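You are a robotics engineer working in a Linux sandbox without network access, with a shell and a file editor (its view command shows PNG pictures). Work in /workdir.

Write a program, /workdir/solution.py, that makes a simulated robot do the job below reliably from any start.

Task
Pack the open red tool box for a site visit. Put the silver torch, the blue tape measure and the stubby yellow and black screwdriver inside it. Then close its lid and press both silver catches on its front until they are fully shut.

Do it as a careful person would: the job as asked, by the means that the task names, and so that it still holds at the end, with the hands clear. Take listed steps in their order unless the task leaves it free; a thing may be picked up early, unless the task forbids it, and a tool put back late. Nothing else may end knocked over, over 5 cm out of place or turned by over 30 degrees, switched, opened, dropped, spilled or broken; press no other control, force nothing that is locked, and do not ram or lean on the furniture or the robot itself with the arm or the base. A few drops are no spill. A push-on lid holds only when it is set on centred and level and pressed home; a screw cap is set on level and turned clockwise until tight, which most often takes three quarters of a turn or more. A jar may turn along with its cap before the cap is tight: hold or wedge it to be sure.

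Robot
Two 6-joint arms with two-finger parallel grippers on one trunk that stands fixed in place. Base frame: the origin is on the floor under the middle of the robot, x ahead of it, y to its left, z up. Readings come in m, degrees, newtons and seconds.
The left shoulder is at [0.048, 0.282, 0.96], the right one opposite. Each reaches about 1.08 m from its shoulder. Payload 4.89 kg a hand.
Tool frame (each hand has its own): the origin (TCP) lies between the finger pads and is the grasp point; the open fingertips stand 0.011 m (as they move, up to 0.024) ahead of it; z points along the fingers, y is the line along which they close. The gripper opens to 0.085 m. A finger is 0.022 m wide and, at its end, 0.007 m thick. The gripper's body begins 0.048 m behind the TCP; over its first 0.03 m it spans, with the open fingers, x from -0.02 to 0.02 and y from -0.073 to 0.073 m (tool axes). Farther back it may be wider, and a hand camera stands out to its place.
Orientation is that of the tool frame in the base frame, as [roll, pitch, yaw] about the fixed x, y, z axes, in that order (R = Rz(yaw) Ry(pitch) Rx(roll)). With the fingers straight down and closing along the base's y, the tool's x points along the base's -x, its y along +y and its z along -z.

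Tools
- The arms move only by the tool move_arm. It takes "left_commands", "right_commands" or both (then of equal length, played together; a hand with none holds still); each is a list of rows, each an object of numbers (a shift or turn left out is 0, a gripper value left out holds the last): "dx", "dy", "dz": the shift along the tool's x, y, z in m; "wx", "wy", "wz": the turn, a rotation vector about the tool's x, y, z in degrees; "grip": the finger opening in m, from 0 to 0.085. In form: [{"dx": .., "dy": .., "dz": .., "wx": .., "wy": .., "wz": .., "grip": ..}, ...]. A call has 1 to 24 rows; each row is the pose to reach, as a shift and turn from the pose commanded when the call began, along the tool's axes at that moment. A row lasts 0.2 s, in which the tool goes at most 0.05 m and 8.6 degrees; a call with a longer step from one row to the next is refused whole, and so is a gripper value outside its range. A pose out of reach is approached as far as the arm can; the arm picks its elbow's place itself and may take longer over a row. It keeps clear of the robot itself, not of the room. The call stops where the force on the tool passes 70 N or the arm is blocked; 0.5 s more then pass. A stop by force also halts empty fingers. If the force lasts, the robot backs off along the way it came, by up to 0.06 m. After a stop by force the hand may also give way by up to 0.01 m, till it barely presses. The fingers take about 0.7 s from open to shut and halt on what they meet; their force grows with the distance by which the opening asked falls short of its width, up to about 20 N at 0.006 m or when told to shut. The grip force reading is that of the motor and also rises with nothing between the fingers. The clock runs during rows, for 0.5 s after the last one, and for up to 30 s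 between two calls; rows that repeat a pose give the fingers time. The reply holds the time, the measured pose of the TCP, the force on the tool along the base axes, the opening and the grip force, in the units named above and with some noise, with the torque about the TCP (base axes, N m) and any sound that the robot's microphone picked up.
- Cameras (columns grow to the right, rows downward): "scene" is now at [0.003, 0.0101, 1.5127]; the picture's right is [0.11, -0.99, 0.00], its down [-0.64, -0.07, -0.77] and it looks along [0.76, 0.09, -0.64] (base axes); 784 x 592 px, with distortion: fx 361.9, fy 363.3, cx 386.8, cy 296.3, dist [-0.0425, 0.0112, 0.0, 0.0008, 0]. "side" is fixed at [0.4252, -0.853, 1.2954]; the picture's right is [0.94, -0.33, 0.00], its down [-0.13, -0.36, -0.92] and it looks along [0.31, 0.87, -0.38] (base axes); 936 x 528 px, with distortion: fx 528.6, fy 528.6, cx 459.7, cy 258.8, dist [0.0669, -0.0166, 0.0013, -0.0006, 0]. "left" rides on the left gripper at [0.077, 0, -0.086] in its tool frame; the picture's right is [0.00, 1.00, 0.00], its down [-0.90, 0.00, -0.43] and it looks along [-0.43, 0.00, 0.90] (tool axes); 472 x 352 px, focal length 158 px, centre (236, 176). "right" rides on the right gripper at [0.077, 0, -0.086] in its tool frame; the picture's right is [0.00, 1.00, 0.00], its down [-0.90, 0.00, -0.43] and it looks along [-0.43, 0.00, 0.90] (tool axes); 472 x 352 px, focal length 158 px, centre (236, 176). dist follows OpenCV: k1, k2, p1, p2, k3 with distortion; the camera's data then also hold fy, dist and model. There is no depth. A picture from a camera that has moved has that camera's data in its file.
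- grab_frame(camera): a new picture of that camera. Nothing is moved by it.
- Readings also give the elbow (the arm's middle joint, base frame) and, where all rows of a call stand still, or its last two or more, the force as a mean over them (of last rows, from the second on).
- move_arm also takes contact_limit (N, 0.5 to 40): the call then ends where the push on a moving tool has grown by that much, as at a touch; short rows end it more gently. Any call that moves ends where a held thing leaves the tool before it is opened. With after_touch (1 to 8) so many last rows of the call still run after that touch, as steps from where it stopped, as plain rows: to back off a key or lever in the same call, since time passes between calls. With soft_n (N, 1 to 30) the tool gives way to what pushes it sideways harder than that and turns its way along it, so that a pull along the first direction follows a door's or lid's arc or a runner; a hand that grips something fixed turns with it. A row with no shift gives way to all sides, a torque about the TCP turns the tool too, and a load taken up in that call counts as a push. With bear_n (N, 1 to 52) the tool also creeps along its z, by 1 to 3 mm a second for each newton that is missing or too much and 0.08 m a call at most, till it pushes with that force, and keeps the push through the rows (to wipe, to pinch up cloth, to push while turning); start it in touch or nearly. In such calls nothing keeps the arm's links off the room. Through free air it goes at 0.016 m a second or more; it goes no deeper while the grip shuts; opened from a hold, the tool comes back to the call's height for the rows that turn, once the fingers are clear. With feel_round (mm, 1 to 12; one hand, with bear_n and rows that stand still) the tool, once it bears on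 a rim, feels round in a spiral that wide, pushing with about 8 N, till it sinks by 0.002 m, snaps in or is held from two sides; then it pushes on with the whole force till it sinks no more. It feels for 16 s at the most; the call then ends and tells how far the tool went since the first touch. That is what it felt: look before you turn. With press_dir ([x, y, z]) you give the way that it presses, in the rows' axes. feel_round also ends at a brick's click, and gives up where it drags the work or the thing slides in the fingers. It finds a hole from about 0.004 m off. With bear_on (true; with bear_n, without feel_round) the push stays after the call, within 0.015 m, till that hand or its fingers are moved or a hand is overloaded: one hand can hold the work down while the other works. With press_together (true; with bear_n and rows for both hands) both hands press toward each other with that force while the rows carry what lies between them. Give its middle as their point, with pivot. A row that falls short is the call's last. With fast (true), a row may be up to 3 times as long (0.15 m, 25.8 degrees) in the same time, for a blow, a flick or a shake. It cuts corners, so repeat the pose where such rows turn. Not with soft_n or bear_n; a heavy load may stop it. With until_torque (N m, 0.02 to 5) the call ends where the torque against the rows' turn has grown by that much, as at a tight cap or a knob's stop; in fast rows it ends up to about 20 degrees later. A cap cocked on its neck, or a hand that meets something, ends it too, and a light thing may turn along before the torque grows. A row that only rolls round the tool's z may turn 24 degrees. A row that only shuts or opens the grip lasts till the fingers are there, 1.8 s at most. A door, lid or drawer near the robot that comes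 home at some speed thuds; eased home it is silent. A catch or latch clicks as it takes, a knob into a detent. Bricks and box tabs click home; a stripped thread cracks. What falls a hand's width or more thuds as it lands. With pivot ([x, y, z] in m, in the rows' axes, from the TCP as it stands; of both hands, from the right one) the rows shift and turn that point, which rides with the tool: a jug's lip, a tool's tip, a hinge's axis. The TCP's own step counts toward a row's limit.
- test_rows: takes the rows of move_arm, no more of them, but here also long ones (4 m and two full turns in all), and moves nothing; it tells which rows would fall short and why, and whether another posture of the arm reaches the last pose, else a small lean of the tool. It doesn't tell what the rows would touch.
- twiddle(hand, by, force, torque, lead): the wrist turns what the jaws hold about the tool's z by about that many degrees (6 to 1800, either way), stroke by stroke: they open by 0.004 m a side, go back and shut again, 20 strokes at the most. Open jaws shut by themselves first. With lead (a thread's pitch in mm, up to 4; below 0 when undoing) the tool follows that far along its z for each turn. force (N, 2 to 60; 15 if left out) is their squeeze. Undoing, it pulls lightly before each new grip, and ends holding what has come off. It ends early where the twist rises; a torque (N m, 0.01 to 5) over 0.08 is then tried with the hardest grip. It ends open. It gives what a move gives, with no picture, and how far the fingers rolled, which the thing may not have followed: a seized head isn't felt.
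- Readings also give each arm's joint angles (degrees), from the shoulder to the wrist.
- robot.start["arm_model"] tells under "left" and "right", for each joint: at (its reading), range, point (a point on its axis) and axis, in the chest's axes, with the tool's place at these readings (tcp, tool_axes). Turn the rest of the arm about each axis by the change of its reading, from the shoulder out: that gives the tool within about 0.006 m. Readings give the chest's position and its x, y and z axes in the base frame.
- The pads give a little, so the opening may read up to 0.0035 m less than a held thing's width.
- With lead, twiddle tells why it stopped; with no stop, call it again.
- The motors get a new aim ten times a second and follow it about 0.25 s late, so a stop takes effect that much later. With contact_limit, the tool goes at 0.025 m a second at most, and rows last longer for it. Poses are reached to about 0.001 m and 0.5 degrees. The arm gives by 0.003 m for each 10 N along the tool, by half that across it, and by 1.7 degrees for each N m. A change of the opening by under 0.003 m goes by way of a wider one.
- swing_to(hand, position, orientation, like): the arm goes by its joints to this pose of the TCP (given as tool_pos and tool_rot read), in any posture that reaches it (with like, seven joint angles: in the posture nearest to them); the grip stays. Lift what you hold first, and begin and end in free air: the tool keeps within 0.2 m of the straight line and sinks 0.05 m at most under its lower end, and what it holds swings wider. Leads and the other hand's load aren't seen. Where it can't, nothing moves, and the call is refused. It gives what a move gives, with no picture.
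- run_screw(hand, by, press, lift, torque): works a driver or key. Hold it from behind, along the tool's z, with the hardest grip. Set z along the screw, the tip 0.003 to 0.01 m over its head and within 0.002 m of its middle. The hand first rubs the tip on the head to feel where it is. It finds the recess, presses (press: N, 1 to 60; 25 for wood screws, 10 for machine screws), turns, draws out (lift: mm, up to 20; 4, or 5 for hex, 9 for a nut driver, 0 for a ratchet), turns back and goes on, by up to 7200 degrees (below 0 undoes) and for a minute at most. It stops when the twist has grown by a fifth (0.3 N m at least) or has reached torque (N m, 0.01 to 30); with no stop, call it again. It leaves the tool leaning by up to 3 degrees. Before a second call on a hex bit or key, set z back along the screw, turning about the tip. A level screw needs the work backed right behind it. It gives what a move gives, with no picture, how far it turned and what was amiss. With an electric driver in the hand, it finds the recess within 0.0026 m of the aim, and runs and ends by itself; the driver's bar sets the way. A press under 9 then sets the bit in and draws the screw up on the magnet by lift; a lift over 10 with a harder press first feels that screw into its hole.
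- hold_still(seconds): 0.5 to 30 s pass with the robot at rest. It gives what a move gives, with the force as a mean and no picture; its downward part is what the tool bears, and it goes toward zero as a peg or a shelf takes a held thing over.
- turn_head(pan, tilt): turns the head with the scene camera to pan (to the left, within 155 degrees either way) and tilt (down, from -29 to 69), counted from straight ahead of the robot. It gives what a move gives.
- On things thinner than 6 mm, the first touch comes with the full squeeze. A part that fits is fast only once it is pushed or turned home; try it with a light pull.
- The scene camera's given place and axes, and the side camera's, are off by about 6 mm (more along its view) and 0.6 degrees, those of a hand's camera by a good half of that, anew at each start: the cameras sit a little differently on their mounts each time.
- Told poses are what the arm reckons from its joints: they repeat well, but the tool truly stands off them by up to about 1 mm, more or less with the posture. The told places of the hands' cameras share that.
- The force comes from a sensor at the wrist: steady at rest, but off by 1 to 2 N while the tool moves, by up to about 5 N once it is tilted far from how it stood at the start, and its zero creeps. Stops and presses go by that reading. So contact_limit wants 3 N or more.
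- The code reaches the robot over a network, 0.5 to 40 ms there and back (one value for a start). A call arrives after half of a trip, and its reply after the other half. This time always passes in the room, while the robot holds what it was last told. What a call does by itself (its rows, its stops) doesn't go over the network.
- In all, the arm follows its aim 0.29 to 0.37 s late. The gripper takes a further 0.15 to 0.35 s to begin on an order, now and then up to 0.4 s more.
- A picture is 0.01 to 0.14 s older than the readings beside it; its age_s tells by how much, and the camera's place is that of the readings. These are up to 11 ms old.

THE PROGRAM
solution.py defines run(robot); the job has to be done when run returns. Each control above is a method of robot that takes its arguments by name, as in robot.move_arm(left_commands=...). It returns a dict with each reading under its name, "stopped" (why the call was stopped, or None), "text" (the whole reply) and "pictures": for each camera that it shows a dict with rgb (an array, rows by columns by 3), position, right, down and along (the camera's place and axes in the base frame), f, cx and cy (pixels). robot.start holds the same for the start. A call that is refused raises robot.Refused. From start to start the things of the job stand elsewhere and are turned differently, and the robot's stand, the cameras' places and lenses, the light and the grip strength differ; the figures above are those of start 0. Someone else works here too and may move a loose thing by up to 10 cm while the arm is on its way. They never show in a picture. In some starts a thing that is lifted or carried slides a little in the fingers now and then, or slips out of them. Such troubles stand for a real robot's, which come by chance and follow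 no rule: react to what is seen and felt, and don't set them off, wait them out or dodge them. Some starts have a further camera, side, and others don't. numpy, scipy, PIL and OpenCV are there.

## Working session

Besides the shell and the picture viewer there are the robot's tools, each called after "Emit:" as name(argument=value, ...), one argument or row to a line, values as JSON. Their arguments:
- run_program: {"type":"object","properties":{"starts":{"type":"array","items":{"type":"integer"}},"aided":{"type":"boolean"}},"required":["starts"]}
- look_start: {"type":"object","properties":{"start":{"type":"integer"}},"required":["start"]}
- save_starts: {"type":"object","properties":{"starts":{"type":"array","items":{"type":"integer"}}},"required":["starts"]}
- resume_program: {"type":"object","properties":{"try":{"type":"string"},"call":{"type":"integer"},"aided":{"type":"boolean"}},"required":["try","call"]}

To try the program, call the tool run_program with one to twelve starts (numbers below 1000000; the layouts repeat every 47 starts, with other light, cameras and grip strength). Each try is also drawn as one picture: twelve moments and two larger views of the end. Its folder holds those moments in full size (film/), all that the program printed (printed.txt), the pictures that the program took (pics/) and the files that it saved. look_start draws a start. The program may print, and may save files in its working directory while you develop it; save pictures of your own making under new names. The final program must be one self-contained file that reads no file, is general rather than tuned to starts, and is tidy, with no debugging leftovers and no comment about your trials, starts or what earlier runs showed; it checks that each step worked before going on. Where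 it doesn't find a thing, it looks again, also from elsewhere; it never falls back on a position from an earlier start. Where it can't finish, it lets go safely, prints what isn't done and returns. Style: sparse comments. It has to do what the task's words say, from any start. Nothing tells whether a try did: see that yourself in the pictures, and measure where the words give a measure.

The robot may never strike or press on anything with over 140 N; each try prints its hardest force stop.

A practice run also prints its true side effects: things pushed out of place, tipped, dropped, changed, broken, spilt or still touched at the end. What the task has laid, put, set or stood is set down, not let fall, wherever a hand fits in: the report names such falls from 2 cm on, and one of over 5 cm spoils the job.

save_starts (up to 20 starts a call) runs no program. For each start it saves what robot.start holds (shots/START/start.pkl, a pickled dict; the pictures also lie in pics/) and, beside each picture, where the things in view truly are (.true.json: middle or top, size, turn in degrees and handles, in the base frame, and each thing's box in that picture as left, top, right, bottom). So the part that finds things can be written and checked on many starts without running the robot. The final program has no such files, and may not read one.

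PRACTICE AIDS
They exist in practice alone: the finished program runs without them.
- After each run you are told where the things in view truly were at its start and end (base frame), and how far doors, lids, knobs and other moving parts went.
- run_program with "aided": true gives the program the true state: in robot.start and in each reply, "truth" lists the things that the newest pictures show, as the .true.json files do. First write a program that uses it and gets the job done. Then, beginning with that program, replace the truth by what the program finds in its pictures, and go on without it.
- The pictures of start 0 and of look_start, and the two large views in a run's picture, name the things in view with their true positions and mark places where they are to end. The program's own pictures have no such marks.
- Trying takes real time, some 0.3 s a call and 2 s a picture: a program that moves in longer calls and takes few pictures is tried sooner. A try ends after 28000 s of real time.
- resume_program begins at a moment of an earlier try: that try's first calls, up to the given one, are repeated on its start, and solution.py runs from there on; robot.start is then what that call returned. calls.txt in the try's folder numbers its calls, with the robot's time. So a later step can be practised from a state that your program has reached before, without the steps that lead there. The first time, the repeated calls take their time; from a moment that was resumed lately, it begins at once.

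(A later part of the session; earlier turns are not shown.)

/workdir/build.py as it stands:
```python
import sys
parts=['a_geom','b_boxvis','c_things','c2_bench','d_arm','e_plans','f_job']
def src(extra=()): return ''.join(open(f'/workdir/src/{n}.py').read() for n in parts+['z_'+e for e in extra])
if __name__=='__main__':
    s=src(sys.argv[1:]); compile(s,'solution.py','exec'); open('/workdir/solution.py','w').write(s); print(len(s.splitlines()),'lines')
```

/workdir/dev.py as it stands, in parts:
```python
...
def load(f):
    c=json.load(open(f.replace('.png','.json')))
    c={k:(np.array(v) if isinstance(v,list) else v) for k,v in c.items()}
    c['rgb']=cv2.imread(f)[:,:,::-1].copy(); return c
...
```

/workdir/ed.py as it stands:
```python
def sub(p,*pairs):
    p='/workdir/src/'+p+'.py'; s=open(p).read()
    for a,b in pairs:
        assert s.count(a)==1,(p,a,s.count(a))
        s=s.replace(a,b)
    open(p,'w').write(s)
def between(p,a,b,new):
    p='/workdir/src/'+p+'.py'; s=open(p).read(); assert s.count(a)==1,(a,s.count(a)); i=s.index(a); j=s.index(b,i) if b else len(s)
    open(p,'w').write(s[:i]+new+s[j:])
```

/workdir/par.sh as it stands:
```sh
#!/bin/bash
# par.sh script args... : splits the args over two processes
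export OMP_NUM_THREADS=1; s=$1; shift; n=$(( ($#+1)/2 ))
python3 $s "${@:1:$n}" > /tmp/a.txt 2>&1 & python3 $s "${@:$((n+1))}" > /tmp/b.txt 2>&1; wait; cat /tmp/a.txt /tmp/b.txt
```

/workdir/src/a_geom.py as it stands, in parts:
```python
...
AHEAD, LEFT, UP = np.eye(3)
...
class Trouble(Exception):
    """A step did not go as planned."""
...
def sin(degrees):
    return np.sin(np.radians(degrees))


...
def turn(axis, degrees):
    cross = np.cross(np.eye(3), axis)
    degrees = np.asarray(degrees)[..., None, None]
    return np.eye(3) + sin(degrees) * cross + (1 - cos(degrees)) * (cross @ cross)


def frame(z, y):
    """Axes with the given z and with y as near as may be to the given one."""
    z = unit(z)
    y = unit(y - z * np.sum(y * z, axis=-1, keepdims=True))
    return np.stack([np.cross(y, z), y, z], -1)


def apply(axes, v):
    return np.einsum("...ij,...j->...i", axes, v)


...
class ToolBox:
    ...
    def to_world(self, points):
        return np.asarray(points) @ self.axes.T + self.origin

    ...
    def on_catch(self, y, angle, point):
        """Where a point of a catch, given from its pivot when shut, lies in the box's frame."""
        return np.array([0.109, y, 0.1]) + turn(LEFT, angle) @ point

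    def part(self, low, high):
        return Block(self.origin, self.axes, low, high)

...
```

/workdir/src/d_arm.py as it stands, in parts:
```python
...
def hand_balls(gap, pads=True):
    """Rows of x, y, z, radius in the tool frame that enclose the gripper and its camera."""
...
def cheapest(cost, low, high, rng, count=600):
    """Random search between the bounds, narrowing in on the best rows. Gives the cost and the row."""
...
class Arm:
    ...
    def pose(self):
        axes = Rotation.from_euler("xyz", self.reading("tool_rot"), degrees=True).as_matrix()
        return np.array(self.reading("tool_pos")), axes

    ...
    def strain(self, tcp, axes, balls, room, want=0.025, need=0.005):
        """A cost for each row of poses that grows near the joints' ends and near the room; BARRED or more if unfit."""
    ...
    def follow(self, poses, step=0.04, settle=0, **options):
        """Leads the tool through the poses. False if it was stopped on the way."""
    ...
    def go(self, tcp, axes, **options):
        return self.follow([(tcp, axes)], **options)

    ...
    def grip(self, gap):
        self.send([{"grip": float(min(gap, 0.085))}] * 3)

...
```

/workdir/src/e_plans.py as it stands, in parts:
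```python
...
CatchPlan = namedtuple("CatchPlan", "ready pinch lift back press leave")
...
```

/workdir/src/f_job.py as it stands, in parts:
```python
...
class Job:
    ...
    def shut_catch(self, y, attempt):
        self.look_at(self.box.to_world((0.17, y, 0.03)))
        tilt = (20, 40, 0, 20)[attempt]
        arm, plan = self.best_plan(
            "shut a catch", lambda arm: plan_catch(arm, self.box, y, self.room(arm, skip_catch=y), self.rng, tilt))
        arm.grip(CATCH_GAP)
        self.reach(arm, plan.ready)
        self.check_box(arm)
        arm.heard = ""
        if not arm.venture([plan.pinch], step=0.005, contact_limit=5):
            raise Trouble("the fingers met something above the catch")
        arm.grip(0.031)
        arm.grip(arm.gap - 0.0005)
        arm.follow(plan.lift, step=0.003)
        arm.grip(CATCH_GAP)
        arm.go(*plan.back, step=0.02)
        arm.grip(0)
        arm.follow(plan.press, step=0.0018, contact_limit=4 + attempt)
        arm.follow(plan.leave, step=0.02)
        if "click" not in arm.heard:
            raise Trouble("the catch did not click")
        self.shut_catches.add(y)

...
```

```bash
cd /workdir && diff old/src_a/a_geom.py src/a_geom.py; sed -n '/^CatchPlan/,$p' old/src_a/e_plans.py; sed -n '/def shut_catch/,/def persist/p' old/src_a/f_job.py
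```

```text
83c83,84
<     CATCH_FACE = 0.116
---
>     LEVER_END = (0.003, 0, 0.046)
>     THUMB_TAB = (0.024, 0, 0.05)
102,104c103,105
<     def thumb_tab(self, y, angle):
<         """The outer edge of a catch's thumb tab, in the box's frame."""
<         return np.array([0.109, y, 0.1]) + turn(LEFT, angle) @ [0.024, 0, 0.05]
---
>     def on_catch(self, y, angle, point):
>         """Where a point of a catch, given from its pivot when shut, lies in the box's frame."""
>         return np.array([0.109, y, 0.1]) + turn(LEFT, angle) @ point
CatchPlan = namedtuple("CatchPlan", "ready lift home leave")


def plan_catch(arm, box, catch, room, rng, best_side):
    """The shut fingers slope in under the thumb tab, lift it most of its arc, then press the lever to the box."""
    angles, clutter = np.array([82, 70, 58, 46, 35, 25]), Room([], room.clutter)
    finger = np.array([(x, y, z) for z in np.linspace(-0.012, 0.024, 19) for x in (-0.011, 0.011)
                       for y in np.multiply((-1, 1), 0.014 if z < 0.017 else 0.007)])

    def path(rows, face):
        tilt, side = rows.T
        sloped = turn(UP, side) @ turn(LEFT, tilt) @ FINGERS_DOWN
        axes = sloped @ turn(UP, face)
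        touch = sloped @ (0.013 if face % 180 else 0.011, 0, 0.007) - 0.014 * sin(side)[:, None] * LEFT
        lift = box.thumb_tab(catch, angles) - touch[:, None]
        x, y, _ = np.moveaxis(lift[:, -1:] + finger @ np.swapaxes(axes, 1, 2), -1, 0)
        foremost = np.where(np.abs(y - catch) < 0.017, x, 1).min(1)
        home = lift[:, -1] - (foremost - box.CATCH_FACE)[:, None] * AHEAD
        beside = lift[:, 0] - 0.035 * unit(axes[..., 2] * (1, 1, 0)) + 0.008 * AHEAD
        ready, leave = beside + 0.06 * UP, home + 0.02 * AHEAD - 0.012 * axes[..., 2]
        points = np.concatenate([np.stack([ready, beside], 1), lift, np.stack([home, leave, leave - 0.06 * axes[..., 2]], 1)], 1)
        return box.to_world(points), (box.axes @ axes)[:, None]

    def cost(rows, face):
        tcp, axes = path(rows, face)
        clear = clutter.distance(tcp[:, :, None] + finger[-4:] @ np.swapaxes(axes, -1, -2)).min((1, 2))
        clear = np.minimum(clear, clutter.distance(tcp).min(1) - 0.013)
        return (arm.strain(tcp, axes, hand_balls(0, pads=False), room, 0.015, 0.002)
                + (np.maximum(0.015 - clear, 0) / 0.004) ** 2
                + (((rows - (52, best_side)) / (12, 55)) ** 2).sum(1) + 0.5 * (face % 180 > 0))

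    value, row, face = min(((*cheapest(lambda rows: cost(rows, face), (35, -115), (68, 115), rng, 120), face)
                            for face in (0, 90, 180, 270)), key=lambda found: found[0])
    tcp, axes = path(row[None], face)
    poses = [(p, axes[0, 0]) for p in tcp[0]]
    return value, CatchPlan(poses[0], poses[1:-3], poses[-3], poses[-2:])


    def shut_catch(self, y, attempt):
        self.look_at(self.box.to_world((0.17, y, 0.03)))
        side = (0, 50, -50, 0)[attempt]
        arm, plan = self.best_plan(
            "shut a catch", lambda arm: plan_catch(arm, self.box, y, self.room(arm, skip_catch=y), self.rng, side))
        arm.grip(0)
        self.reach(arm, plan.ready)
        self.check_box(arm)
        arm.heard = ""
        if arm.venture(plan.lift, step=0.005, contact_limit=5):
            arm.go(plan.home[0] - (0.003 + 0.002 * attempt) * self.box.axes[:, 0], plan.home[1], step=0.001, contact_limit=4)
            arm.follow(plan.leave, step=0.02)
        if "click" not in arm.heard:
            raise Trouble("the catch did not click")
        self.shut_catches.add(y)

    def persist(self, step, *arguments):
```

```bash
cd /workdir && python3 -c "
from PIL import Image
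ims=[Image.open(f'runs/010_start24/pics/{n}.png') for n in ('122_left','131_left','146_right','155_right')]
W=Image.new('RGB',(472*2*2,352*2*2))
for i,im in enumerate(ims): W.paste(im.resize((944,704),Image.LANCZOS),((i%2)*944,(i//2)*704))
W.save('v/a.png')
"; ls v | head -50; cat shots/24/pics/*scene.true.json | python3 -c "
import json,sys
for t in json.load(sys.stdin):
    if 'catch' in t['name']: print(t)
"
```

```text
a.jpg
a.png
b.jpg
l.txt
m0.jpg
m12.jpg
m18.jpg
m24.jpg
m30.jpg
m6.jpg
o1.txt
o2.txt
t.txtTraceback (most recent call last):
  File "<string>", line 4, in <module>
    if 'catch' in t['name']: print(t)
                  ~^^^^^^^^
TypeError: string indices must be integers, not 'str'
```

View /workdir/v/a.png

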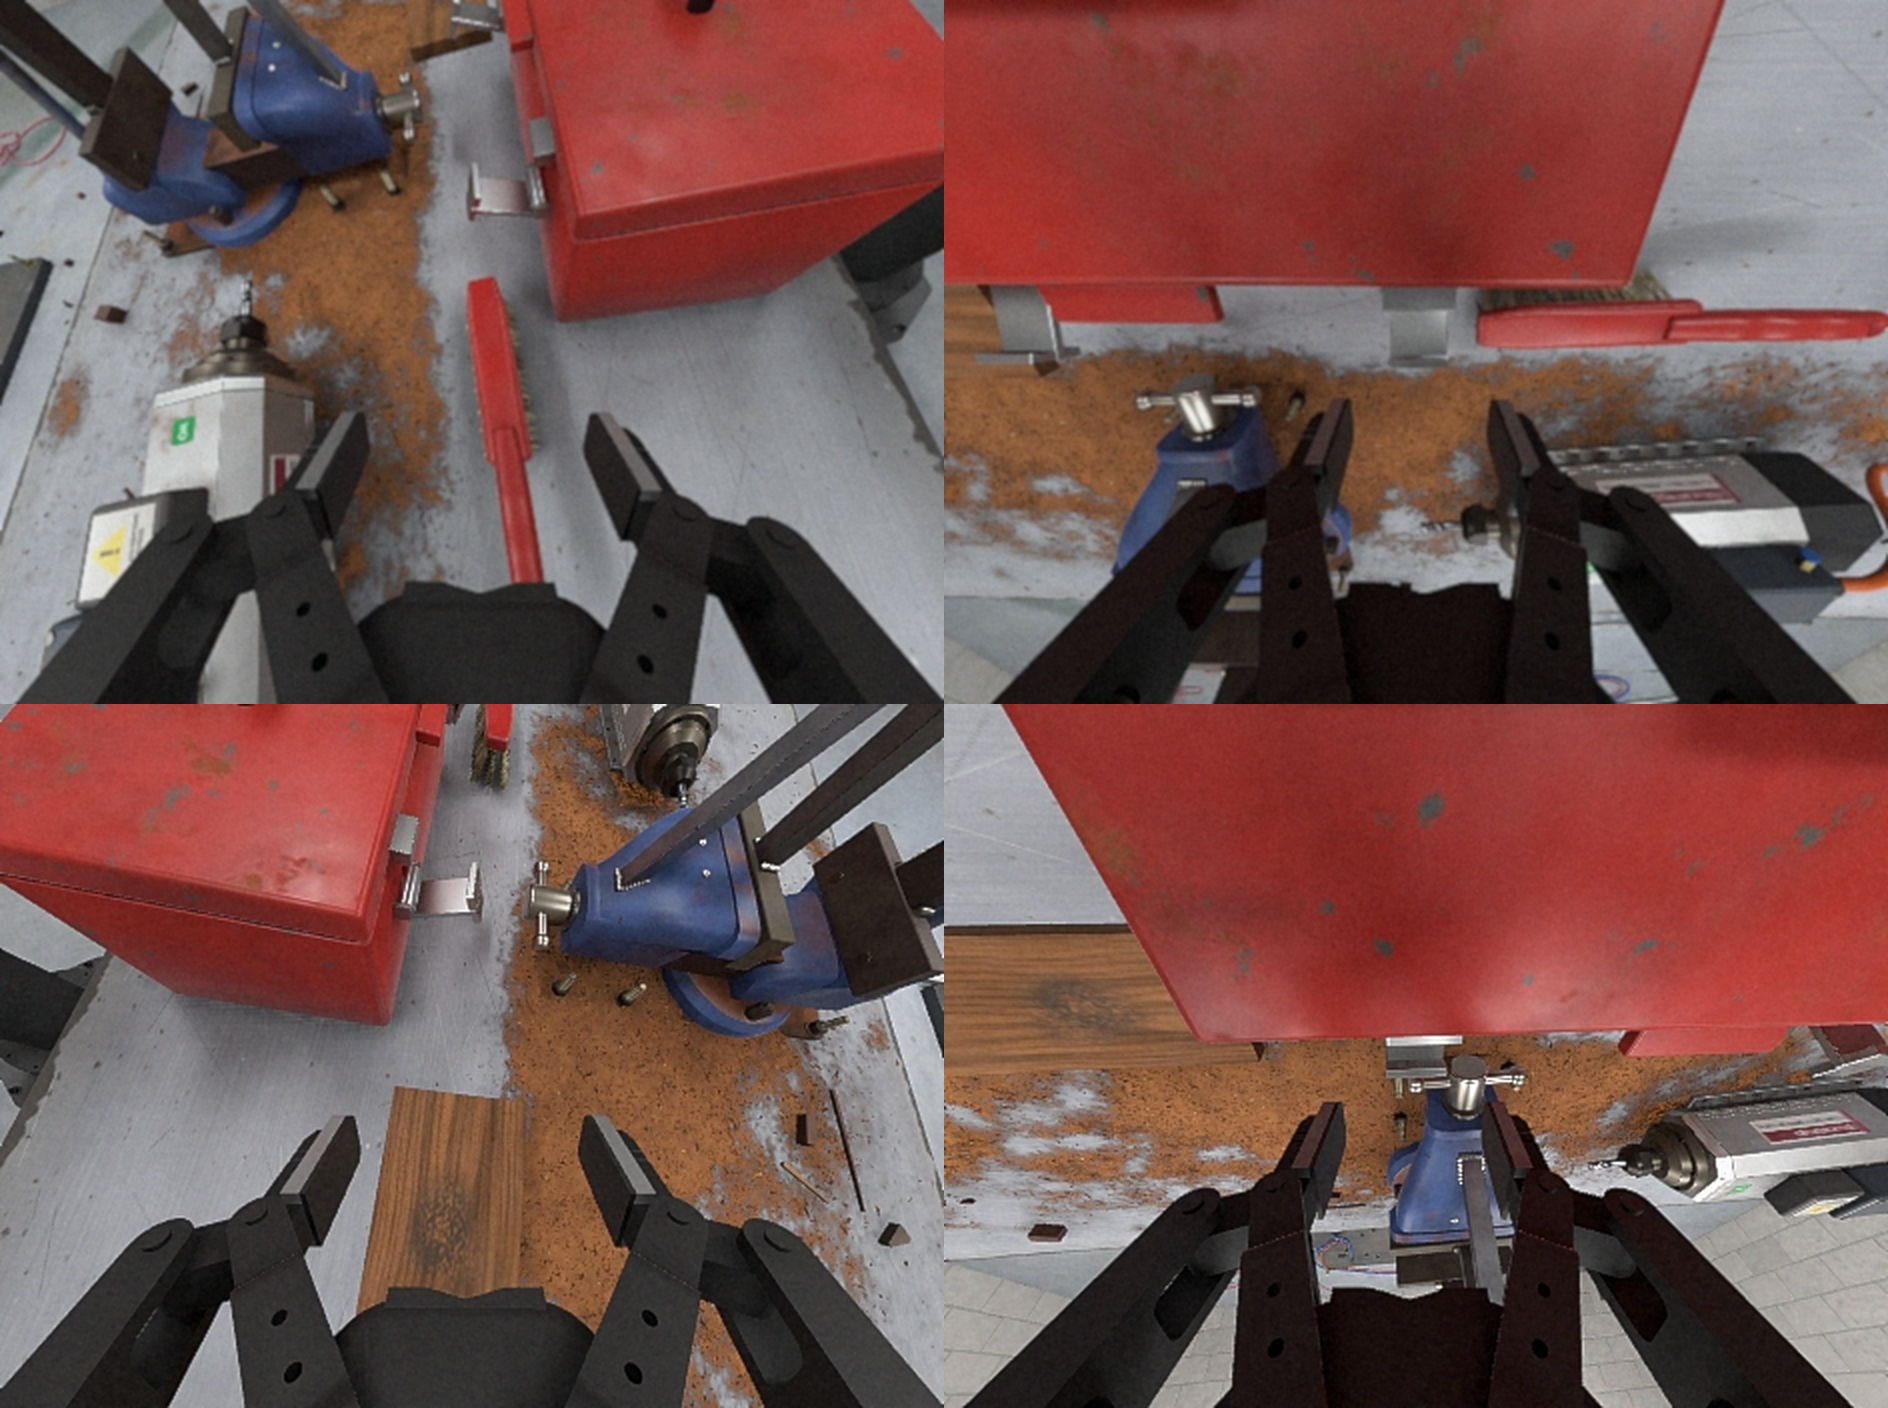

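```bash
cd /workdir && cat ed.py tcatch.py && python3 - <<'E'
from ed import sub, between
s=open('src/e_plans.py').read()
i=s.index('CatchPlan = namedtuple')
s=s[:i]+'''CatchPlan = namedtuple("CatchPlan", "ready pinch lift back press home leave")
CATCH_GAP = 0.056


def plan_catch(arm, box, catch, room, rng, best_tilt):
    """The fingers pinch the hanging lever and turn it up, then shut and press its thumb tab home along its arc."""
    angles = np.linspace(box.CATCH_OPEN, 28, 7)
    swing = turn(LEFT, angles - box.CATCH_OPEN)
    tab = box.on_catch(catch, np.linspace(55, 0, 6), box.THUMB_TAB) + np.linspace(-0.004, 0.002, 6)[:, None] * UP
    tab = np.vstack([tab[0] + 0.012 * AHEAD, tab, tab[-1] + 0.02 * AHEAD])

    def path(rows, flip):
        tilt, roll = rows.T
        outward, _, upward = np.moveaxis(turn(LEFT, tilt) @ turn(AHEAD, roll), -1, 0)[:, :, None]
        axes = frame(-upward, flip * LEFT)
        above = (0.011 - 0.016 * np.abs(sin(roll)))[:, None, None] * upward
        pinch = box.on_catch(catch, angles, box.LEVER_END) + apply(swing, above)
        press = tab + 0.011 * outward + 0.013 * upward
        points = np.concatenate([pinch[:, :1] + 0.07 * upward, pinch, press, press[:, -1:] + 0.06 * upward], 1)
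        return box.to_world(points), box.axes @ swing[[0, *range(7)] + [0] * 9] @ axes

    def cost(rows, flip):
        return (arm.strain(*path(rows, flip), hand_balls(CATCH_GAP), room, 0.012, 0)
                + (((rows - (best_tilt, 0)) / (25, 8)) ** 2).sum(1))

    value, row, flip = min(((*cheapest(lambda rows: cost(rows, flip), (-15, -22), (55, 22), rng, 90), flip)
                            for flip in (1, -1)), key=lambda found: found[0])
    tcp, axes = path(row[None], flip)
    poses = list(zip(tcp[0], axes[0]))
    return value, CatchPlan(poses[0], poses[1], poses[2:8], poses[8], poses[9:14], poses[14], poses[15:])


'''
open('src/e_plans.py','w').write(s)
s=open('src/f_job.py').read()
i=s.index('        arm.grip(0.031)'); j=s.index('        self.shut_catches.add(y)')
s=s[:i]+'''        arm.grip(0.032)
        arm.follow(plan.lift, step=0.004, contact_limit=12)
        arm.grip(CATCH_GAP)
        arm.go(*plan.back, step=0.02)
        arm.grip(0)
        home, axes = plan.home
        met = not arm.follow(plan.press + [plan.home, (home - 0.009 * self.box.axes[:, 0], axes)], step=0.003, contact_limit=5 + attempt)
        felt_shut = met and np.linalg.norm(arm.pose[0] - home) < 0.008
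        arm.follow(plan.leave, step=0.02)
        if "click" not in arm.heard and not (attempt and felt_shut):
            raise Trouble("the catch did not click")
'''+s[j:]
s=s.replace("tilt = (20, 40, 0, 20)[attempt]","tilt = (25, 45, 10, 25)[attempt]")
open('src/f_job.py','w').write(s)
E
python3 build.py dev catch
```

```text
def sub(p,*pairs):
    p='/workdir/src/'+p+'.py'; s=open(p).read()
    for a,b in pairs:
        assert s.count(a)==1,(p,a,s.count(a))
        s=s.replace(a,b)
    open(p,'w').write(s)
def between(p,a,b,new):
    p='/workdir/src/'+p+'.py'; s=open(p).read(); assert s.count(a)==1,(a,s.count(a)); i=s.index(a); j=s.index(b,i) if b else len(s)
    open(p,'w').write(s[:i]+new+s[j:])
from lib import *
for s in map(int,sys.argv[1:]):
    j,V=start_job(s); j.box=ToolBox(j.box.pose,0); j.things={}; o=f'{s}:'
    for y in ToolBox.CATCHES:
        (c,p),a=min(((plan_catch(a,j.box,y,j.room(a,skip_catch=y),j.rng,20),a) for a in j.arms),key=lambda x:x[0][0])
        z=-p.ready[1][:,2]@j.box.axes; o+=f' {a.side[0]}{c:.1f}({np.degrees(np.arctan2(z[0],z[2])):.0f},{np.degrees(np.arcsin(z[1])):.0f})'
    print(o,end=' | ')
1445 lines
```

```bash
cd /workdir && export OMP_NUM_THREADS=1; sed -n '/def shut_catch/,/def persist/p' solution.py; sed -i 's/j.rng,20)/j.rng,25)/' tcatch.py; time ./par.sh tcatch.py $(seq 0 33)
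```

```text
    def shut_catch(self, y, attempt):
        self.look_at(self.box.to_world((0.17, y, 0.03)))
        tilt = (25, 45, 10, 25)[attempt]
        arm, plan = self.best_plan(
            "shut a catch", lambda arm: plan_catch(arm, self.box, y, self.room(arm, skip_catch=y), self.rng, tilt))
        arm.grip(CATCH_GAP)
        self.reach(arm, plan.ready)
        self.check_box(arm)
        arm.heard = ""
        if not arm.venture([plan.pinch], step=0.005, contact_limit=5):
            raise Trouble("the fingers met something above the catch")
        arm.grip(0.032)
        arm.follow(plan.lift, step=0.004, contact_limit=12)
        arm.grip(CATCH_GAP)
        arm.go(*plan.back, step=0.02)
        arm.grip(0)
        home, axes = plan.home
        met = not arm.follow(plan.press + [plan.home, (home - 0.009 * self.box.axes[:, 0], axes)], step=0.003, contact_limit=5 + attempt)
        felt_shut = met and np.linalg.norm(arm.pose[0] - home) < 0.008
        arm.follow(plan.leave, step=0.02)
        if "click" not in arm.heard and not (attempt and felt_shut):
            raise Trouble("the catch did not click")
        self.shut_catches.add(y)

    def persist(self, step, *arguments):
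0: l0.0(26,-0) r0.0(25,-0) | 1: l0.0(25,-0) l0.0(26,0) | 2: l0.0(25,-0) l0.0(25,-0) | 3: l0.0(26,0) l0.0(26,-0) | 4: r0.0(26,0) l0.0(26,-0) | 5: l0.0(26,0) l0.0(26,-0) | 6: l0.0(25,0) r0.2(36,2) | 7: l108.6(1,-0) r113.5(1,-11) | 8: l0.1(23,-1) l0.0(26,-0) | 9: l0.0(25,-0) l0.0(25,0) | 10: l3.7(9,8) r108.9(-1,-0) | 11: r0.3(37,-3) r0.0(26,0) | 12: l0.0(25,-0) l2.2(41,11) | 13: r0.5(39,-3) r0.0(26,0) | 14: r0.4(39,-2) r0.0(26,0) | 15: l2.5(8,0) l105.6(6,1) | 16: l0.0(26,-0) l0.0(25,-0) | 17: r1.9(42,-10) r0.0(26,0) | 18: l6.2(10,13) r109.3(-2,-0) | 19: r0.0(25,-0) r0.0(25,-0) | 20: l0.0(26,0) l0.0(26,-0) | 21: l0.0(25,-0) r0.0(26,0) | 22: r0.3(32,-3) r0.0(26,0) | 23: l0.0(25,-0) l0.0(25,-0) | 24: l108.3(1,2) r115.4(-1,-11) | 25: l2.6(8,1) r105.7(5,-0) | 26: l108.1(1,2) r113.8(-1,-11) | 27: l0.0(25,-0) l0.2(32,2) | 28: l0.9(15,1) l5.2(9,9) | 29: r8.8(55,-19) r0.0(26,0) | 30: r0.0(26,0) r0.1(30,1) | 31: l0.0(25,-0) l0.0(25,-0) | 32: l0.0(26,0) r0.0(26,0) | 33: l0.0(26,0) r0.0(26,0) | 
real	0m17.474s
user	0m29.047s
sys	0m0.692s
```

Emit:
resume_program(
  try="009_start24",
  call=89,
  aided=true,
)

```text
start 24: the program ran to its end; ended at 213 s after 22 calls; force stops 0; side effects: none; picture: runs/011_start24/film.png
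truly, at the start (base frame, m): torch middle [0.774, -0.189, 0.732], turned -175.0 degrees; tool box middle [0.774, 0.103, 0.777], turned 90.0 degrees; tape measure middle [0.672, -0.289, 0.743], turned -171.0 degrees; stubby screwdriver middle [0.651, 0.447, 0.726], turned 13.0 degrees; tool box lid middle [0.623, 0.102, 0.942], turned to 105.0 degrees (shut 0.0, open 105.0); left tool box catch middle [0.91, -0.017, 0.812], turned to 70.0 degrees (shut 0.0, open 70.0); right tool box catch middle [0.91, 0.223, 0.812], turned to 70.0 degrees (shut 0.0, open 70.0)
truly, at the end (base frame, m): tool box middle [0.774, 0.103, 0.777], turned 90.0 degrees; tool box lid middle [0.768, 0.103, 0.859], turned to -0.0 degrees (shut 0.0, open 105.0); left tool box catch middle [0.91, -0.017, 0.812], turned to 70.0 degrees (shut 0.0, open 70.0); right tool box catch middle [0.91, 0.223, 0.812], turned to 70.0 degrees (shut 0.0, open 70.0)
truly, parts that move: tool box lid turns from 0 (shut) to 105 (open) degrees: 105 at the start, -0 to 105 on the way, -0 at the end; left tool box catch turns from 0 (shut) to 70 (open) degrees: 70 at the start, 70 to 70 on the way, 70 at the end; right tool box catch turns from 0 (shut) to 70 (open) degrees: 70 at the start, 70 to 70 on the way, 70 at the end; spindle collet turns from 0 (shut) to 360 (open) degrees: 0 at the start, 0 to 0 on the way, 0 at the end; emergency stop button slides from 0 (shut) to 8 (open) mm: 0 at the start, 0 to 0 on the way, 0 at the end; vice handle turns from 0 (shut) to -360 (open) degrees: -0.7 at the start, -0.7 to -0.7 on the way, -0.7 at the end; speed dial turns from 0 (shut) to 260 (open) degrees: 0 at the start, 0 to 0 on the way, 0 at the end; sliding vice jaw slides from -78 (shut) to 32 (open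) mm: 0 at the start, 0 to 0 on the way, 0 at the end
found no safe way to shut a catch
found no safe way to shut a catch
Not done: pack the torch, pack the tape measure, pack the screwdriver, shut catch 1, shut catch 2
```

```bash
cd /workdir && export OMP_NUM_THREADS=1; python3 - <<'E'
from ed import sub, between
sub('e_plans',
("    swing = turn(LEFT, angles - box.CATCH_OPEN)\n",""),
("        tilt, roll = rows.T\n","        tilt, roll, lag = rows.T\n        swing = turn(LEFT, np.outer(1 - lag, angles - box.CATCH_OPEN))\n"),
("swing[[0, *range(7)] + [0] * 9]","swing[:, [0, *range(7)] + [0] * 9]"),
("(rows - (best_tilt, 0)) / (25, 8)","(rows - (best_tilt, 0, 0)) / (25, 8, 0.5)"),
("(-15, -22), (55, 22), rng, 90)","(-15, -22, 0), (55, 22, 1), rng, 120)"))
E
python3 build.py dev catch;  ./par.sh tcatch.py 7 10 15 18 24 25 26 28 29 12
```

```text
1445 lines
7: l2.9(-4,0) r6.2(-15,-5) | 10: l1.8(6,1) r3.3(-6,0) | 15: l1.1(8,-2) l1.8(3,3) | 18: l1.7(2,-0) r3.5(-7,-1) | 24: l2.9(-4,0) r7.5(-15,-6) | 25: l1.0(8,1) r1.8(2,-1) | 26: l2.9(-4,-0) r5.9(-15,-3) | 28: l0.4(15,-0) l1.8(2,1) | 29: r7.6(52,-16) r0.0(26,0) | 12: l0.0(25,-0) l2.0(38,9) | 
```

Emit:
resume_program(
  try="009_start24",
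  call=89,
  aided=true,
)

```text
start 24: the program ran to its end; ended at 268 s after 48 calls; force stops 0; side effects: none; picture: runs/012_start24/film.png
truly, at the start (base frame, m): torch middle [0.774, -0.189, 0.732], turned -175.0 degrees; tool box middle [0.774, 0.103, 0.777], turned 90.0 degrees; tape measure middle [0.672, -0.289, 0.743], turned -171.0 degrees; stubby screwdriver middle [0.651, 0.447, 0.726], turned 13.0 degrees; tool box lid middle [0.623, 0.102, 0.942], turned to 105.0 degrees (shut 0.0, open 105.0); left tool box catch middle [0.91, -0.017, 0.812], turned to 70.0 degrees (shut 0.0, open 70.0); right tool box catch middle [0.91, 0.223, 0.812], turned to 70.0 degrees (shut 0.0, open 70.0)
truly, at the end (base frame, m): tool box middle [0.773, 0.102, 0.777], turned 90.0 degrees; tool box lid middle [0.767, 0.102, 0.859], turned to -0.0 degrees (shut 0.0, open 105.0); left tool box catch middle [0.899, -0.017, 0.834], turned to 29.7 degrees (shut 0.0, open 70.0); right tool box catch middle [0.884, 0.223, 0.843], turned to 0.0 degrees (shut 0.0, open 70.0)
truly, parts that move: tool box lid turns from 0 (shut) to 105 (open) degrees: 105 at the start, -0 to 105 on the way, -0 at the end; left tool box catch turns from 0 (shut) to 70 (open) degrees: 70 at the start, 29.7 to 70 on the way, 29.7 at the end; right tool box catch turns from 0 (shut) to 70 (open) degrees: 70 at the start, 0 to 70 on the way, 0 at the end; spindle collet turns from 0 (shut) to 360 (open) degrees: 0 at the start, 0 to 0 on the way, 0 at the end; emergency stop button slides from 0 (shut) to 8 (open) mm: 0 at the start, 0 to 0 on the way, 0 at the end; speed dial turns from 0 (shut) to 260 (open) degrees: 0 at the start, 0 to 0 on the way, 0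 at the end; vice handle turns from 0 (shut) to -360 (open) degrees: -0.7 at the start, -0.7 to -0.7 on the way, -0.7 at the end; sliding vice jaw slides from -78 (shut) to 32 (open) mm: 0 at the start, 0 to 0 on the way, 0 at the end
the catch did not click
Not done: pack the torch, pack the tape measure, pack the screwdriver, shut catch 2
```

```bash
cd /workdir && grep -v -e route -e plan_v -e look runs/012_start24/log.txt | cut -c1-200
```

```text
6 box ['s', 'l', 'r'] [767.9 104.    0.1] 0 err [0.9 1.  0.1] moved False pic 6
6 == shut_catch 0.12 0
9   mv l 14   t 190 [926. 423. 914.] gap 60.0 0.1 F [0.3, 1.0, -0.8] [-0.0, 70.0, 70.0]  
10   mv l 3  0.085 t 191 [927. 423. 914.] gap 84.7 0.1 F [0.5, 1.3, -0.5] [-0.0, 70.0, 70.0]  
11   mv l 3   t 193 [883. 394. 933.] gap 84.7 0.0 F [0.0, 1.0, -0.4] [-0.0, 70.0, 70.0]  
13   mv l 3   t 194 [944. 383. 949.] gap 84.7 0.1 F [0.3, 1.3, -1.0] [-0.0, 70.0, 70.0]  
15 box ['l', 'l', 'l', 's'] [765.9 102.9  -0.1] 0 err [-1.1 -0.1 -0.1] moved False pic 10
16 seen set() clutter 3028
17 plan_catch left 2.9
17 plan_catch right 151.1
20   mv l 3  0.056 t 198 [944. 383. 950.] gap 55.9 0.1 F [0.0, 1.3, -0.9] [-0.0, 70.0, 70.0]  
22   mv l 13   t 202 [914. 223. 904.] gap 55.9 0.0 F [0.1, 0.2, -0.6] [-0.0, 70.0, 70.0]  
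24 box ['s', 'l'] [767.9 102.4  -0. ] 0 err [ 0.9 -0.6 -0. ] moved False pic 12
27   mv l 15 5  t 206 [919. 223. 833.] gap 55.9 0.0 F [0.3, 0.2, -0.5] [-0.0, 70.0, 70.0]  
29   mv l 3  0.032 t 207 [919. 223. 833.] gap 33.8 5.0 F [0.1, 1.8, 0.0] [-0.0, 70.0, 70.0]  
33   mv l 12 12  t 210 [895. 223. 861.] gap 33.8 5.9 F [3.6, 2.3, 2.1] [-0.0, 70.0, 25.9]  
34   mv l 3  0.056 t 213 [895. 223. 861.] gap 55.9 0.2 F [0.2, 1.0, -0.8] [-0.0, 70.0, 25.8]  
36   mv l 4   t 214 [951. 221. 828.] gap 55.9 0.1 F [0.3, 0.5, -0.4] [-0.0, 70.0, 25.8]  
37   mv l 3  0.0 t 216 [951. 221. 827.] gap 0.0 23.4 F [0.3, 0.5, -0.7] [-0.0, 70.0, 25.8]  
42   mv l 24 5  t 222 [912. 223. 874.] gap 0.0 23.1 F [0.0, 0.1, -0.4] [-0.0, 70.0, 0.0] click stopped in row 24 (left hand): the force on the tool changed by as much as 
43   mv l 4   t 224 [924. 223. 935.] gap 0.0 23.6 F [0.0, 0.3, -0.7] [-0.0, 70.0, 0.0]  
43 == shut_catch -0.12 0
46   mv l 17   t 228 [ 533.  449. 1177.] gap 0.0 23.3 F [0.4, 0.6, -0.8] [-0.0, 70.0, 0.0]  
49   mv r 15   t 232 [ 931. -222.  914.] gap 48.3 0.0 F [1.3, -1.3, 1.3] [-0.0, 70.0, 0.0]  
50   mv r 3  0.085 t 233 [ 931. -222.  914.] gap 85.1 0.1 F [0.9, -1.7, 1.2] [-0.0, 70.0, 0.0]  
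52   mv r 3   t 235 [ 952. -186.  952.] gap 85.1 0.1 F [1.6, -2.1, 1.6] [-0.0, 70.0, 0.0]  
54   mv r 3   t 236 [ 890. -194.  939.] gap 85.1 0.1 F [1.4, -1.6, 1.2] [-0.0, 70.0, 0.0]  
56 box ['r', 'r', 'r', 's'] [765.8 102.    0.4] 0 err [-1.  -1.   0.1] moved False pic 16
58 seen set() clutter 5370
58 plan_catch left 9.7
59 plan_catch right 7.5
62   mv r 3  0.056 t 241 [ 890. -194.  939.] gap 56.2 0.1 F [1.5, -1.9, 1.3] [-0.0, 70.0, 0.0]  
65   mv r 13   t 245 [900. -25. 900.] gap 56.2 0.1 F [1.2, -0.6, 1.1] [-0.0, 70.0, 0.0]  
66 box ['s', 'r'] [766.9 102.5   0.3] 0 err [ 0.1 -0.5 -0.1] moved False pic 18
70   mv r 15 5  t 249 [918. -18. 832.] gap 56.2 0.0 F [0.7, -1.1, 0.9] [-0.0, 70.0, 0.0]  
72   mv r 3  0.032 t 251 [917. -17. 832.] gap 35.7 11.4 F [2.0, 2.5, 2.6] [-0.0, 70.0, 0.0]  
77   mv r 12 12  t 254 [896. -19. 855.] gap 36.1 13.8 F [4.0, 1.4, -2.5] [-0.0, 35.3, 0.0]  
80   mv r 3  0.056 t 256 [896. -19. 855.] gap 56.2 0.0 F [1.4, -0.7, 0.5] [-0.0, 35.2, 0.0]  
81   mv r 3   t 258 [949. -18. 832.] gap 56.2 0.0 F [0.7, -0.4, 0.5] [-0.0, 35.2, 0.0]  
83   mv r 3  0.0 t 260 [949. -18. 832.] gap 0.0 22.3 F [0.7, -1.0, 0.9] [-0.0, 35.2, 0.0]  
85   mv r 24 5  t 262 [941. -18. 832.] gap 0.0 21.6 F [1.3, -1.0, 1.4] [-0.0, 34.4, 0.0]  stopped in row 5 (right hand): the force on the tool changed by as much as 
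87   mv r 6   t 264 [912. -25. 935.] gap 0.0 21.9 F [0.7, -0.7, 0.8] [-0.0, 29.7, 0.0]  
87 TROUBLE the catch did not click
92   mv r 21   t 268 [ 533. -451. 1175.] gap 0.0 22.0 F [0.8, 0.0, 1.1] [-0.0, 29.7, 0.0]  
```

```bash
cd /workdir && export OMP_NUM_THREADS=1; python3 - <<'E'
from ed import sub, between
between('e_plans','CatchPlan = namedtuple',None,'''CatchPlan = namedtuple("CatchPlan", "gap ready pinch lift back press home leave")
CATCH_GAP = 0.056


def plan_catch(arm, box, catch, room, rng, best_tilt):
    """The fingers pinch the hanging lever and turn it up, then shut and press its thumb tab home.

    The less the hand can lean outward, the higher the lever has to stand for the press not to jam it.
    """
    tab = box.on_catch(catch, np.array([42, 28, 14, 0, 0]), box.THUMB_TAB) + np.outer((0.008, 0, 0, 0, 0.02), AHEAD)

    def path(rows, flip):
        tilt, roll, lag = rows.T
        angles = np.linspace(box.CATCH_OPEN, np.minimum(18 + 0.4 * tilt, 28), 7, axis=1)
        swing = turn(LEFT, (1 - lag)[:, None] * (angles - box.CATCH_OPEN))
        outward, _, upward = np.moveaxis(turn(LEFT, tilt) @ turn(AHEAD, roll), -1, 0)[:, :, None]
        above = (0.011 - 0.016 * np.abs(sin(roll)))[:, None, None] * upward
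        pinch = box.on_catch(catch, angles, box.LEVER_END) + apply(swing, above)
        press = tab + 0.011 * outward + 0.013 * upward
        points = np.concatenate([pinch[:, :1] + 0.07 * upward, pinch, press, press[:, -1:] + 0.06 * upward], 1)
        return box.to_world(points), box.axes @ swing[:, [0, *range(7)] + [0] * 6] @ frame(-upward, flip * LEFT)

    def cost(rows, flip):
        return (arm.strain(*path(rows, flip), hand_balls(CATCH_GAP), room, 0.012, 0)
                + (((rows - (best_tilt, 0, 0)) / (25, 8, 0.5)) ** 2).sum(1))

    value, row, flip = min(((*cheapest(lambda rows: cost(rows, flip), (-25, -22, 0), (55, 22, 1), rng, 120), flip)
                            for flip in (1, -1)), key=lambda found: found[0])
    poses = list(zip(*(part[0] for part in path(row[None], flip))))
    return value, CatchPlan(0.0315 + 0.016 * abs(sin(row[1])), *poses[:2], poses[2:8], poses[8], poses[9:11], poses[11], poses[12:])


''')
sub('f_job',("arm.grip(0.032)","arm.grip(plan.gap)"))
E
python3 build.py dev catch;  ./par.sh tcatch.py 7 10 15 18 24 25 26 28 29 12
```

```text
1445 lines
7: l3.8(-3,0) r7.7(-12,-6) | 10: l1.9(6,2) r4.3(-5,-1) | 15: l1.5(8,1) l2.5(3,0) | 18: l2.5(4,3) r4.6(-5,-3) | 24: l3.9(-3,1) r8.9(-16,-5) | 25: l1.4(8,1) r2.7(2,-1) | 26: l3.9(-3,1) r7.5(-13,-5) | 28: l0.7(15,1) l2.5(3,2) | 29: r7.6(51,-16) r0.0(25,0) | 12: l0.0(26,-0) l2.0(39,9) | 
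```

Emit:
resume_program(
  try="009_start24",
  call=89,
  aided=true,
)

```text
start 24: the program ran to its end; ended at 270 s after 48 calls; force stops 0; side effects: none; picture: runs/013_start24/film.png
truly, at the start (base frame, m): torch middle [0.774, -0.189, 0.732], turned -175.0 degrees; tool box middle [0.774, 0.103, 0.777], turned 90.0 degrees; tape measure middle [0.672, -0.289, 0.743], turned -171.0 degrees; stubby screwdriver middle [0.651, 0.447, 0.726], turned 13.0 degrees; tool box lid middle [0.623, 0.102, 0.942], turned to 105.0 degrees (shut 0.0, open 105.0); left tool box catch middle [0.91, -0.017, 0.812], turned to 70.0 degrees (shut 0.0, open 70.0); right tool box catch middle [0.91, 0.223, 0.812], turned to 70.0 degrees (shut 0.0, open 70.0)
truly, at the end (base frame, m): tool box middle [0.772, 0.103, 0.777], turned 90.0 degrees; tool box lid middle [0.766, 0.103, 0.859], turned to -0.0 degrees (shut 0.0, open 105.0); left tool box catch middle [0.884, -0.017, 0.843], turned to 0.0 degrees (shut 0.0, open 70.0); right tool box catch middle [0.883, 0.223, 0.843], turned to 0.0 degrees (shut 0.0, open 70.0)
truly, parts that move: tool box lid turns from 0 (shut) to 105 (open) degrees: 105 at the start, -0 to 105 on the way, -0 at the end; left tool box catch turns from 0 (shut) to 70 (open) degrees: 70 at the start, 0 to 70 on the way, 0 at the end; right tool box catch turns from 0 (shut) to 70 (open) degrees: 70 at the start, 0 to 70 on the way, 0 at the end; spindle collet turns from 0 (shut) to 360 (open) degrees: 0 at the start, 0 to 0 on the way, 0 at the end; emergency stop button slides from 0 (shut) to 8 (open) mm: 0 at the start, 0 to 0 on the way, 0 at the end; vice handle turns from 0 (shut) to -360 (open) degrees: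 -0.7 at the start, -0.7 to -0.7 on the way, -0.7 at the end; speed dial turns from 0 (shut) to 260 (open) degrees: 0 at the start, 0 to 0 on the way, 0 at the end; sliding vice jaw slides from -78 (shut) to 32 (open) mm: 0 at the start, 0 to 0 on the way, 0 at the end
Not done: pack the torch, pack the tape measure, pack the screwdriver
```

Emit:
resume_program(
  try="009_start29",
  call=172,
  aided=true,
)

```text
start 29: the program ran to its end; ended at 446 s after 47 calls; force stops 0; side effects: none; picture: runs/014_start29/film.png
truly, at the start (base frame, m): torch middle [0.753, -0.224, 0.732], turned -155.0 degrees; tool box middle [0.821, 0.106, 0.777], turned 11.0 degrees; tape measure middle [0.871, -0.435, 0.743], turned 3.0 degrees; stubby screwdriver middle [0.727, 0.443, 0.726], turned 141.0 degrees; tool box lid middle [0.791, 0.254, 0.942], turned to 105.0 degrees (shut 0.0, open 105.0); left tool box catch middle [0.731, -0.051, 0.812], turned to 70.0 degrees (shut 0.0, open 70.0); right tool box catch middle [0.966, -0.003, 0.812], turned to 70.0 degrees (shut 0.0, open 70.0)
truly, at the end (base frame, m): torch middle [0.819, 0.089, 0.736], turned -151.0 degrees; tool box middle [0.818, 0.085, 0.777], turned 21.0 degrees; tape measure middle [0.679, 0.078, 0.747], turned 168.0 degrees; stubby screwdriver middle [0.706, 0.024, 0.723], turned 73.0 degrees; tool box lid middle [0.816, 0.09, 0.859], turned to -0.0 degrees (shut 0.0, open 105.0); left tool box catch middle [0.745, -0.062, 0.843], turned to 0.0 degrees (shut 0.0, open 70.0); right tool box catch middle [0.975, 0.008, 0.832], turned to 33.2 degrees (shut 0.0, open 70.0)
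truly, parts that move: tool box lid turns from 0 (shut) to 105 (open) degrees: 105 at the start, -0 to 105 on the way, -0 at the end; left tool box catch turns from 0 (shut) to 70 (open) degrees: 70 at the start, 0 to 70 on the way, 0 at the end; right tool box catch turns from 0 (shut) to 70 (open) degrees: 70 at the start, 33.1 to 70 on the way, 33.2 at the end; vice handle turns from 0 (shut) to -360 (open) degrees: -0.7 at the start, -0.8 to -0.7 on the way, -0.8 at the end; sliding vice jaw slides from -78 (shut) to 32 (open) mm: 0 at the start, 0 to 0 on the way, 0 at the end; spindle collet turns from 0 (shut) to 360 (open) degrees: 0 at the start, 0 to 0 on the way, 0 at the end; emergency stop button slides from 0 (shut) to 8 (open) mm: 0 at the start, 0 to 0 on the way, 0 at the end; speed dial turns from 0 (shut) to 260 (open) degrees: 0 at the start, 0 to 0 on the way, 0 at the end
the catch did not click
Not done: pack the torch, pack the tape measure, pack the screwdriver, shut catch 1
```

```bash
cd /workdir && for r in 013_start24 014_start29; do grep -A9 -e 'mv . 1[45] 5 ' runs/$r/log.txt | cut -c1-170; grep plan_catch runs/$r/log.txt; done
```

```text
45   mv l 15 5  t 207 [919. 223. 834.] gap 55.9 0.0 F [0.0, -0.1, 0.0] [-0.0, 70.0, 70.0]  
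48   mv l 3  0.0320089763686486 t 208 [919. 224. 834.] gap 34.6 6.4 F [-0.2, 2.8, 0.1] [-0.0, 70.0, 70.0]  
54   mv l 12 12  t 211 [888. 224. 863.] gap 34.6 6.1 F [2.8, 4.6, -0.6] [-0.0, 70.0, 20.6]  
57   mv l 3  0.056 t 214 [888. 224. 863.] gap 55.9 0.2 F [0.4, 0.7, -1.3] [-0.0, 70.0, 20.5]  
59   mv l 3   t 215 [943. 220. 844.] gap 55.9 0.0 F [0.3, 0.7, -0.8] [-0.0, 70.0, 20.5]  
61   mv l 3  0.0 t 217 [944. 220. 844.] gap 0.0 23.4 F [0.2, 0.3, -0.5] [-0.0, 70.0, 20.5]  
68   mv l 20 5  t 221 [912. 222. 872.] gap 0.0 23.1 F [0.1, 0.3, -0.3] [-0.0, 70.0, 0.0] click stopped in row 18 (left hand): the force on the tool changed by as much as 
70   mv l 4   t 223 [926. 224. 934.] gap 0.0 22.5 F [0.1, 0.2, -0.4] [-0.0, 70.0, 0.0]  
70 == shut_catch -0.12 0
70 look [937.3 -18.  740. ]
--
113   mv r 15 5  t 248 [916. -18. 831.] gap 56.2 0.1 F [0.5, -1.3, 1.2] [-0.0, 70.0, 0.0]  
116   mv r 3  0.032913845546448314 t 250 [916. -17. 831.] gap 35.3 5.0 F [1.4, 1.8, 1.4] [-0.0, 70.0, 0.0]  
123   mv r 13 12  t 254 [884. -18. 864.] gap 35.3 7.7 F [3.1, 2.9, -0.8] [-0.0, 18.7, 0.0]  
128   mv r 3  0.056 t 256 [884. -17. 864.] gap 55.9 0.1 F [1.1, -1.4, 0.5] [-0.0, 18.7, 0.0]  
129   mv r 3   t 257 [941. -18. 846.] gap 55.9 0.0 F [0.4, -0.2, 0.9] [-0.0, 18.7, 0.0]  
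132   mv r 3  0.0 t 259 [941. -19. 846.] gap 0.0 24.0 F [0.7, -0.6, 0.6] [-0.0, 18.7, 0.0]  
140   mv r 20 5  t 263 [910. -17. 874.] gap 0.0 24.4 F [0.2, -0.8, 0.8] [-0.0, 0.0, 0.0] click stopped in row 17 (right hand): the force on the tool changed by as much as
142   mv r 5   t 265 [909. -23. 932.] gap 0.0 23.2 F [0.6, -1.0, 0.4] [-0.0, 0.0, 0.0]  
142 route 2 [-20.  -5.  90.   0.   0.   0.]
148   mv r 21   t 270 [ 531. -448. 1176.] gap 0.0 23.2 F [0.8, -0.8, 0.8] [-0.0, 0.0, 0.0]  
26 plan_catch left 3.9
26 plan_catch right 137.8
94 plan_catch left 10.3
95 plan_catch right 8.9
510   mv r 15 5  t 393 [974. -22. 828.] gap 56.4 0.9 F [-1.7, -0.9, 1.1] [-0.0, 70.0, 69.8]  stopped in row 15 (right hand): the force on the tool changed by as much as
513   mv r 3  0.03624115836909255 t 396 [971. -23. 828.] gap 40.0 8.7 F [-17.5, -5.0, 1.0] [-0.0, 70.0, 70.0]  
515   mv r 12 12  t 397 [970. -20. 834.] gap 39.1 6.1 F [-8.4, -4.3, 2.8] [-0.0, 70.0, 63.4]  stopped in row 5 (right hand): the force on the tool changed by as much as 
517   mv r 3  0.056 t 399 [970. -21. 834.] gap 55.5 0.0 F [-0.4, -1.6, 1.0] [-0.0, 70.0, 64.1]  
518   mv r 2   t 400 [980. -47. 829.] gap 55.5 0.1 F [-0.4, -1.4, 1.5] [-0.0, 70.0, 64.1]  
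521   mv r 3  0.0 t 402 [980. -48. 828.] gap 0.0 23.6 F [-1.0, -3.0, 1.5] [-0.0, 70.0, 63.6]  
522   mv r 21 5  t 404 [979. -46. 833.] gap 0.0 23.5 F [-0.6, -4.1, 2.4] [-0.0, 70.0, 58.8]  stopped in row 4 (right hand): the force on the tool changed by as much as 
524   mv r 6   t 406 [967. -79. 892.] gap 0.0 23.2 F [-0.3, -1.5, 1.1] [-0.0, 70.0, 33.1]  
524 TROUBLE the catch did not click
524 == shut_catch -0.12 0
--
545   mv r 15 5  t 424 [ 761. -103.  833.] gap 56.4 0.0 F [-0.4, -1.1, 1.2] [-0.0, 70.0, 33.1]  
546   mv r 3  0.03152320779276231 t 426 [ 761. -103.  833.] gap 34.1 7.3 F [2.3, 0.0, 1.1] [-0.0, 70.0, 33.1]  
550   mv r 12 12  t 429 [751. -77. 860.] gap 34.1 6.9 F [4.3, -0.7, 0.3] [-0.0, 31.4, 33.2]  
552   mv r 3  0.056 t 432 [751. -77. 860.] gap 55.5 0.0 F [0.2, 0.1, -1.5] [-0.0, 31.2, 33.2]  
554   mv r 6   t 434 [ 769. -126.  837.] gap 56.1 0.0 F [-0.5, -0.7, 0.3] [-0.0, 31.2, 33.2]  
555   mv r 3  0.0 t 436 [ 769. -126.  837.] gap 0.0 23.4 F [-0.6, -1.2, 0.2] [-0.0, 31.2, 33.2]  
559   mv r 21 5  t 440 [757. -93. 867.] gap 0.0 23.6 F [0.4, -1.1, 0.1] [-0.0, 0.0, 33.2] click stopped in row 20 (right hand): the force on the tool changed by as much a
560   mv r 6   t 442 [ 774. -136.  922.] gap 0.0 23.4 F [-0.9, -0.6, 0.3] [-0.0, 0.0, 33.2]  
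560 route 2 [-20.  -5.  90.   0.   0.   0.]
563   mv r 15   t 446 [ 532. -448. 1176.] gap 0.0 22.9 F [0.1, 0.3, -0.9] [-0.0, 0.0, 33.2]  
496 plan_catch left 117.9
497 plan_catch right 8.5
536 plan_catch left 3.2
536 plan_catch right 0.0
```

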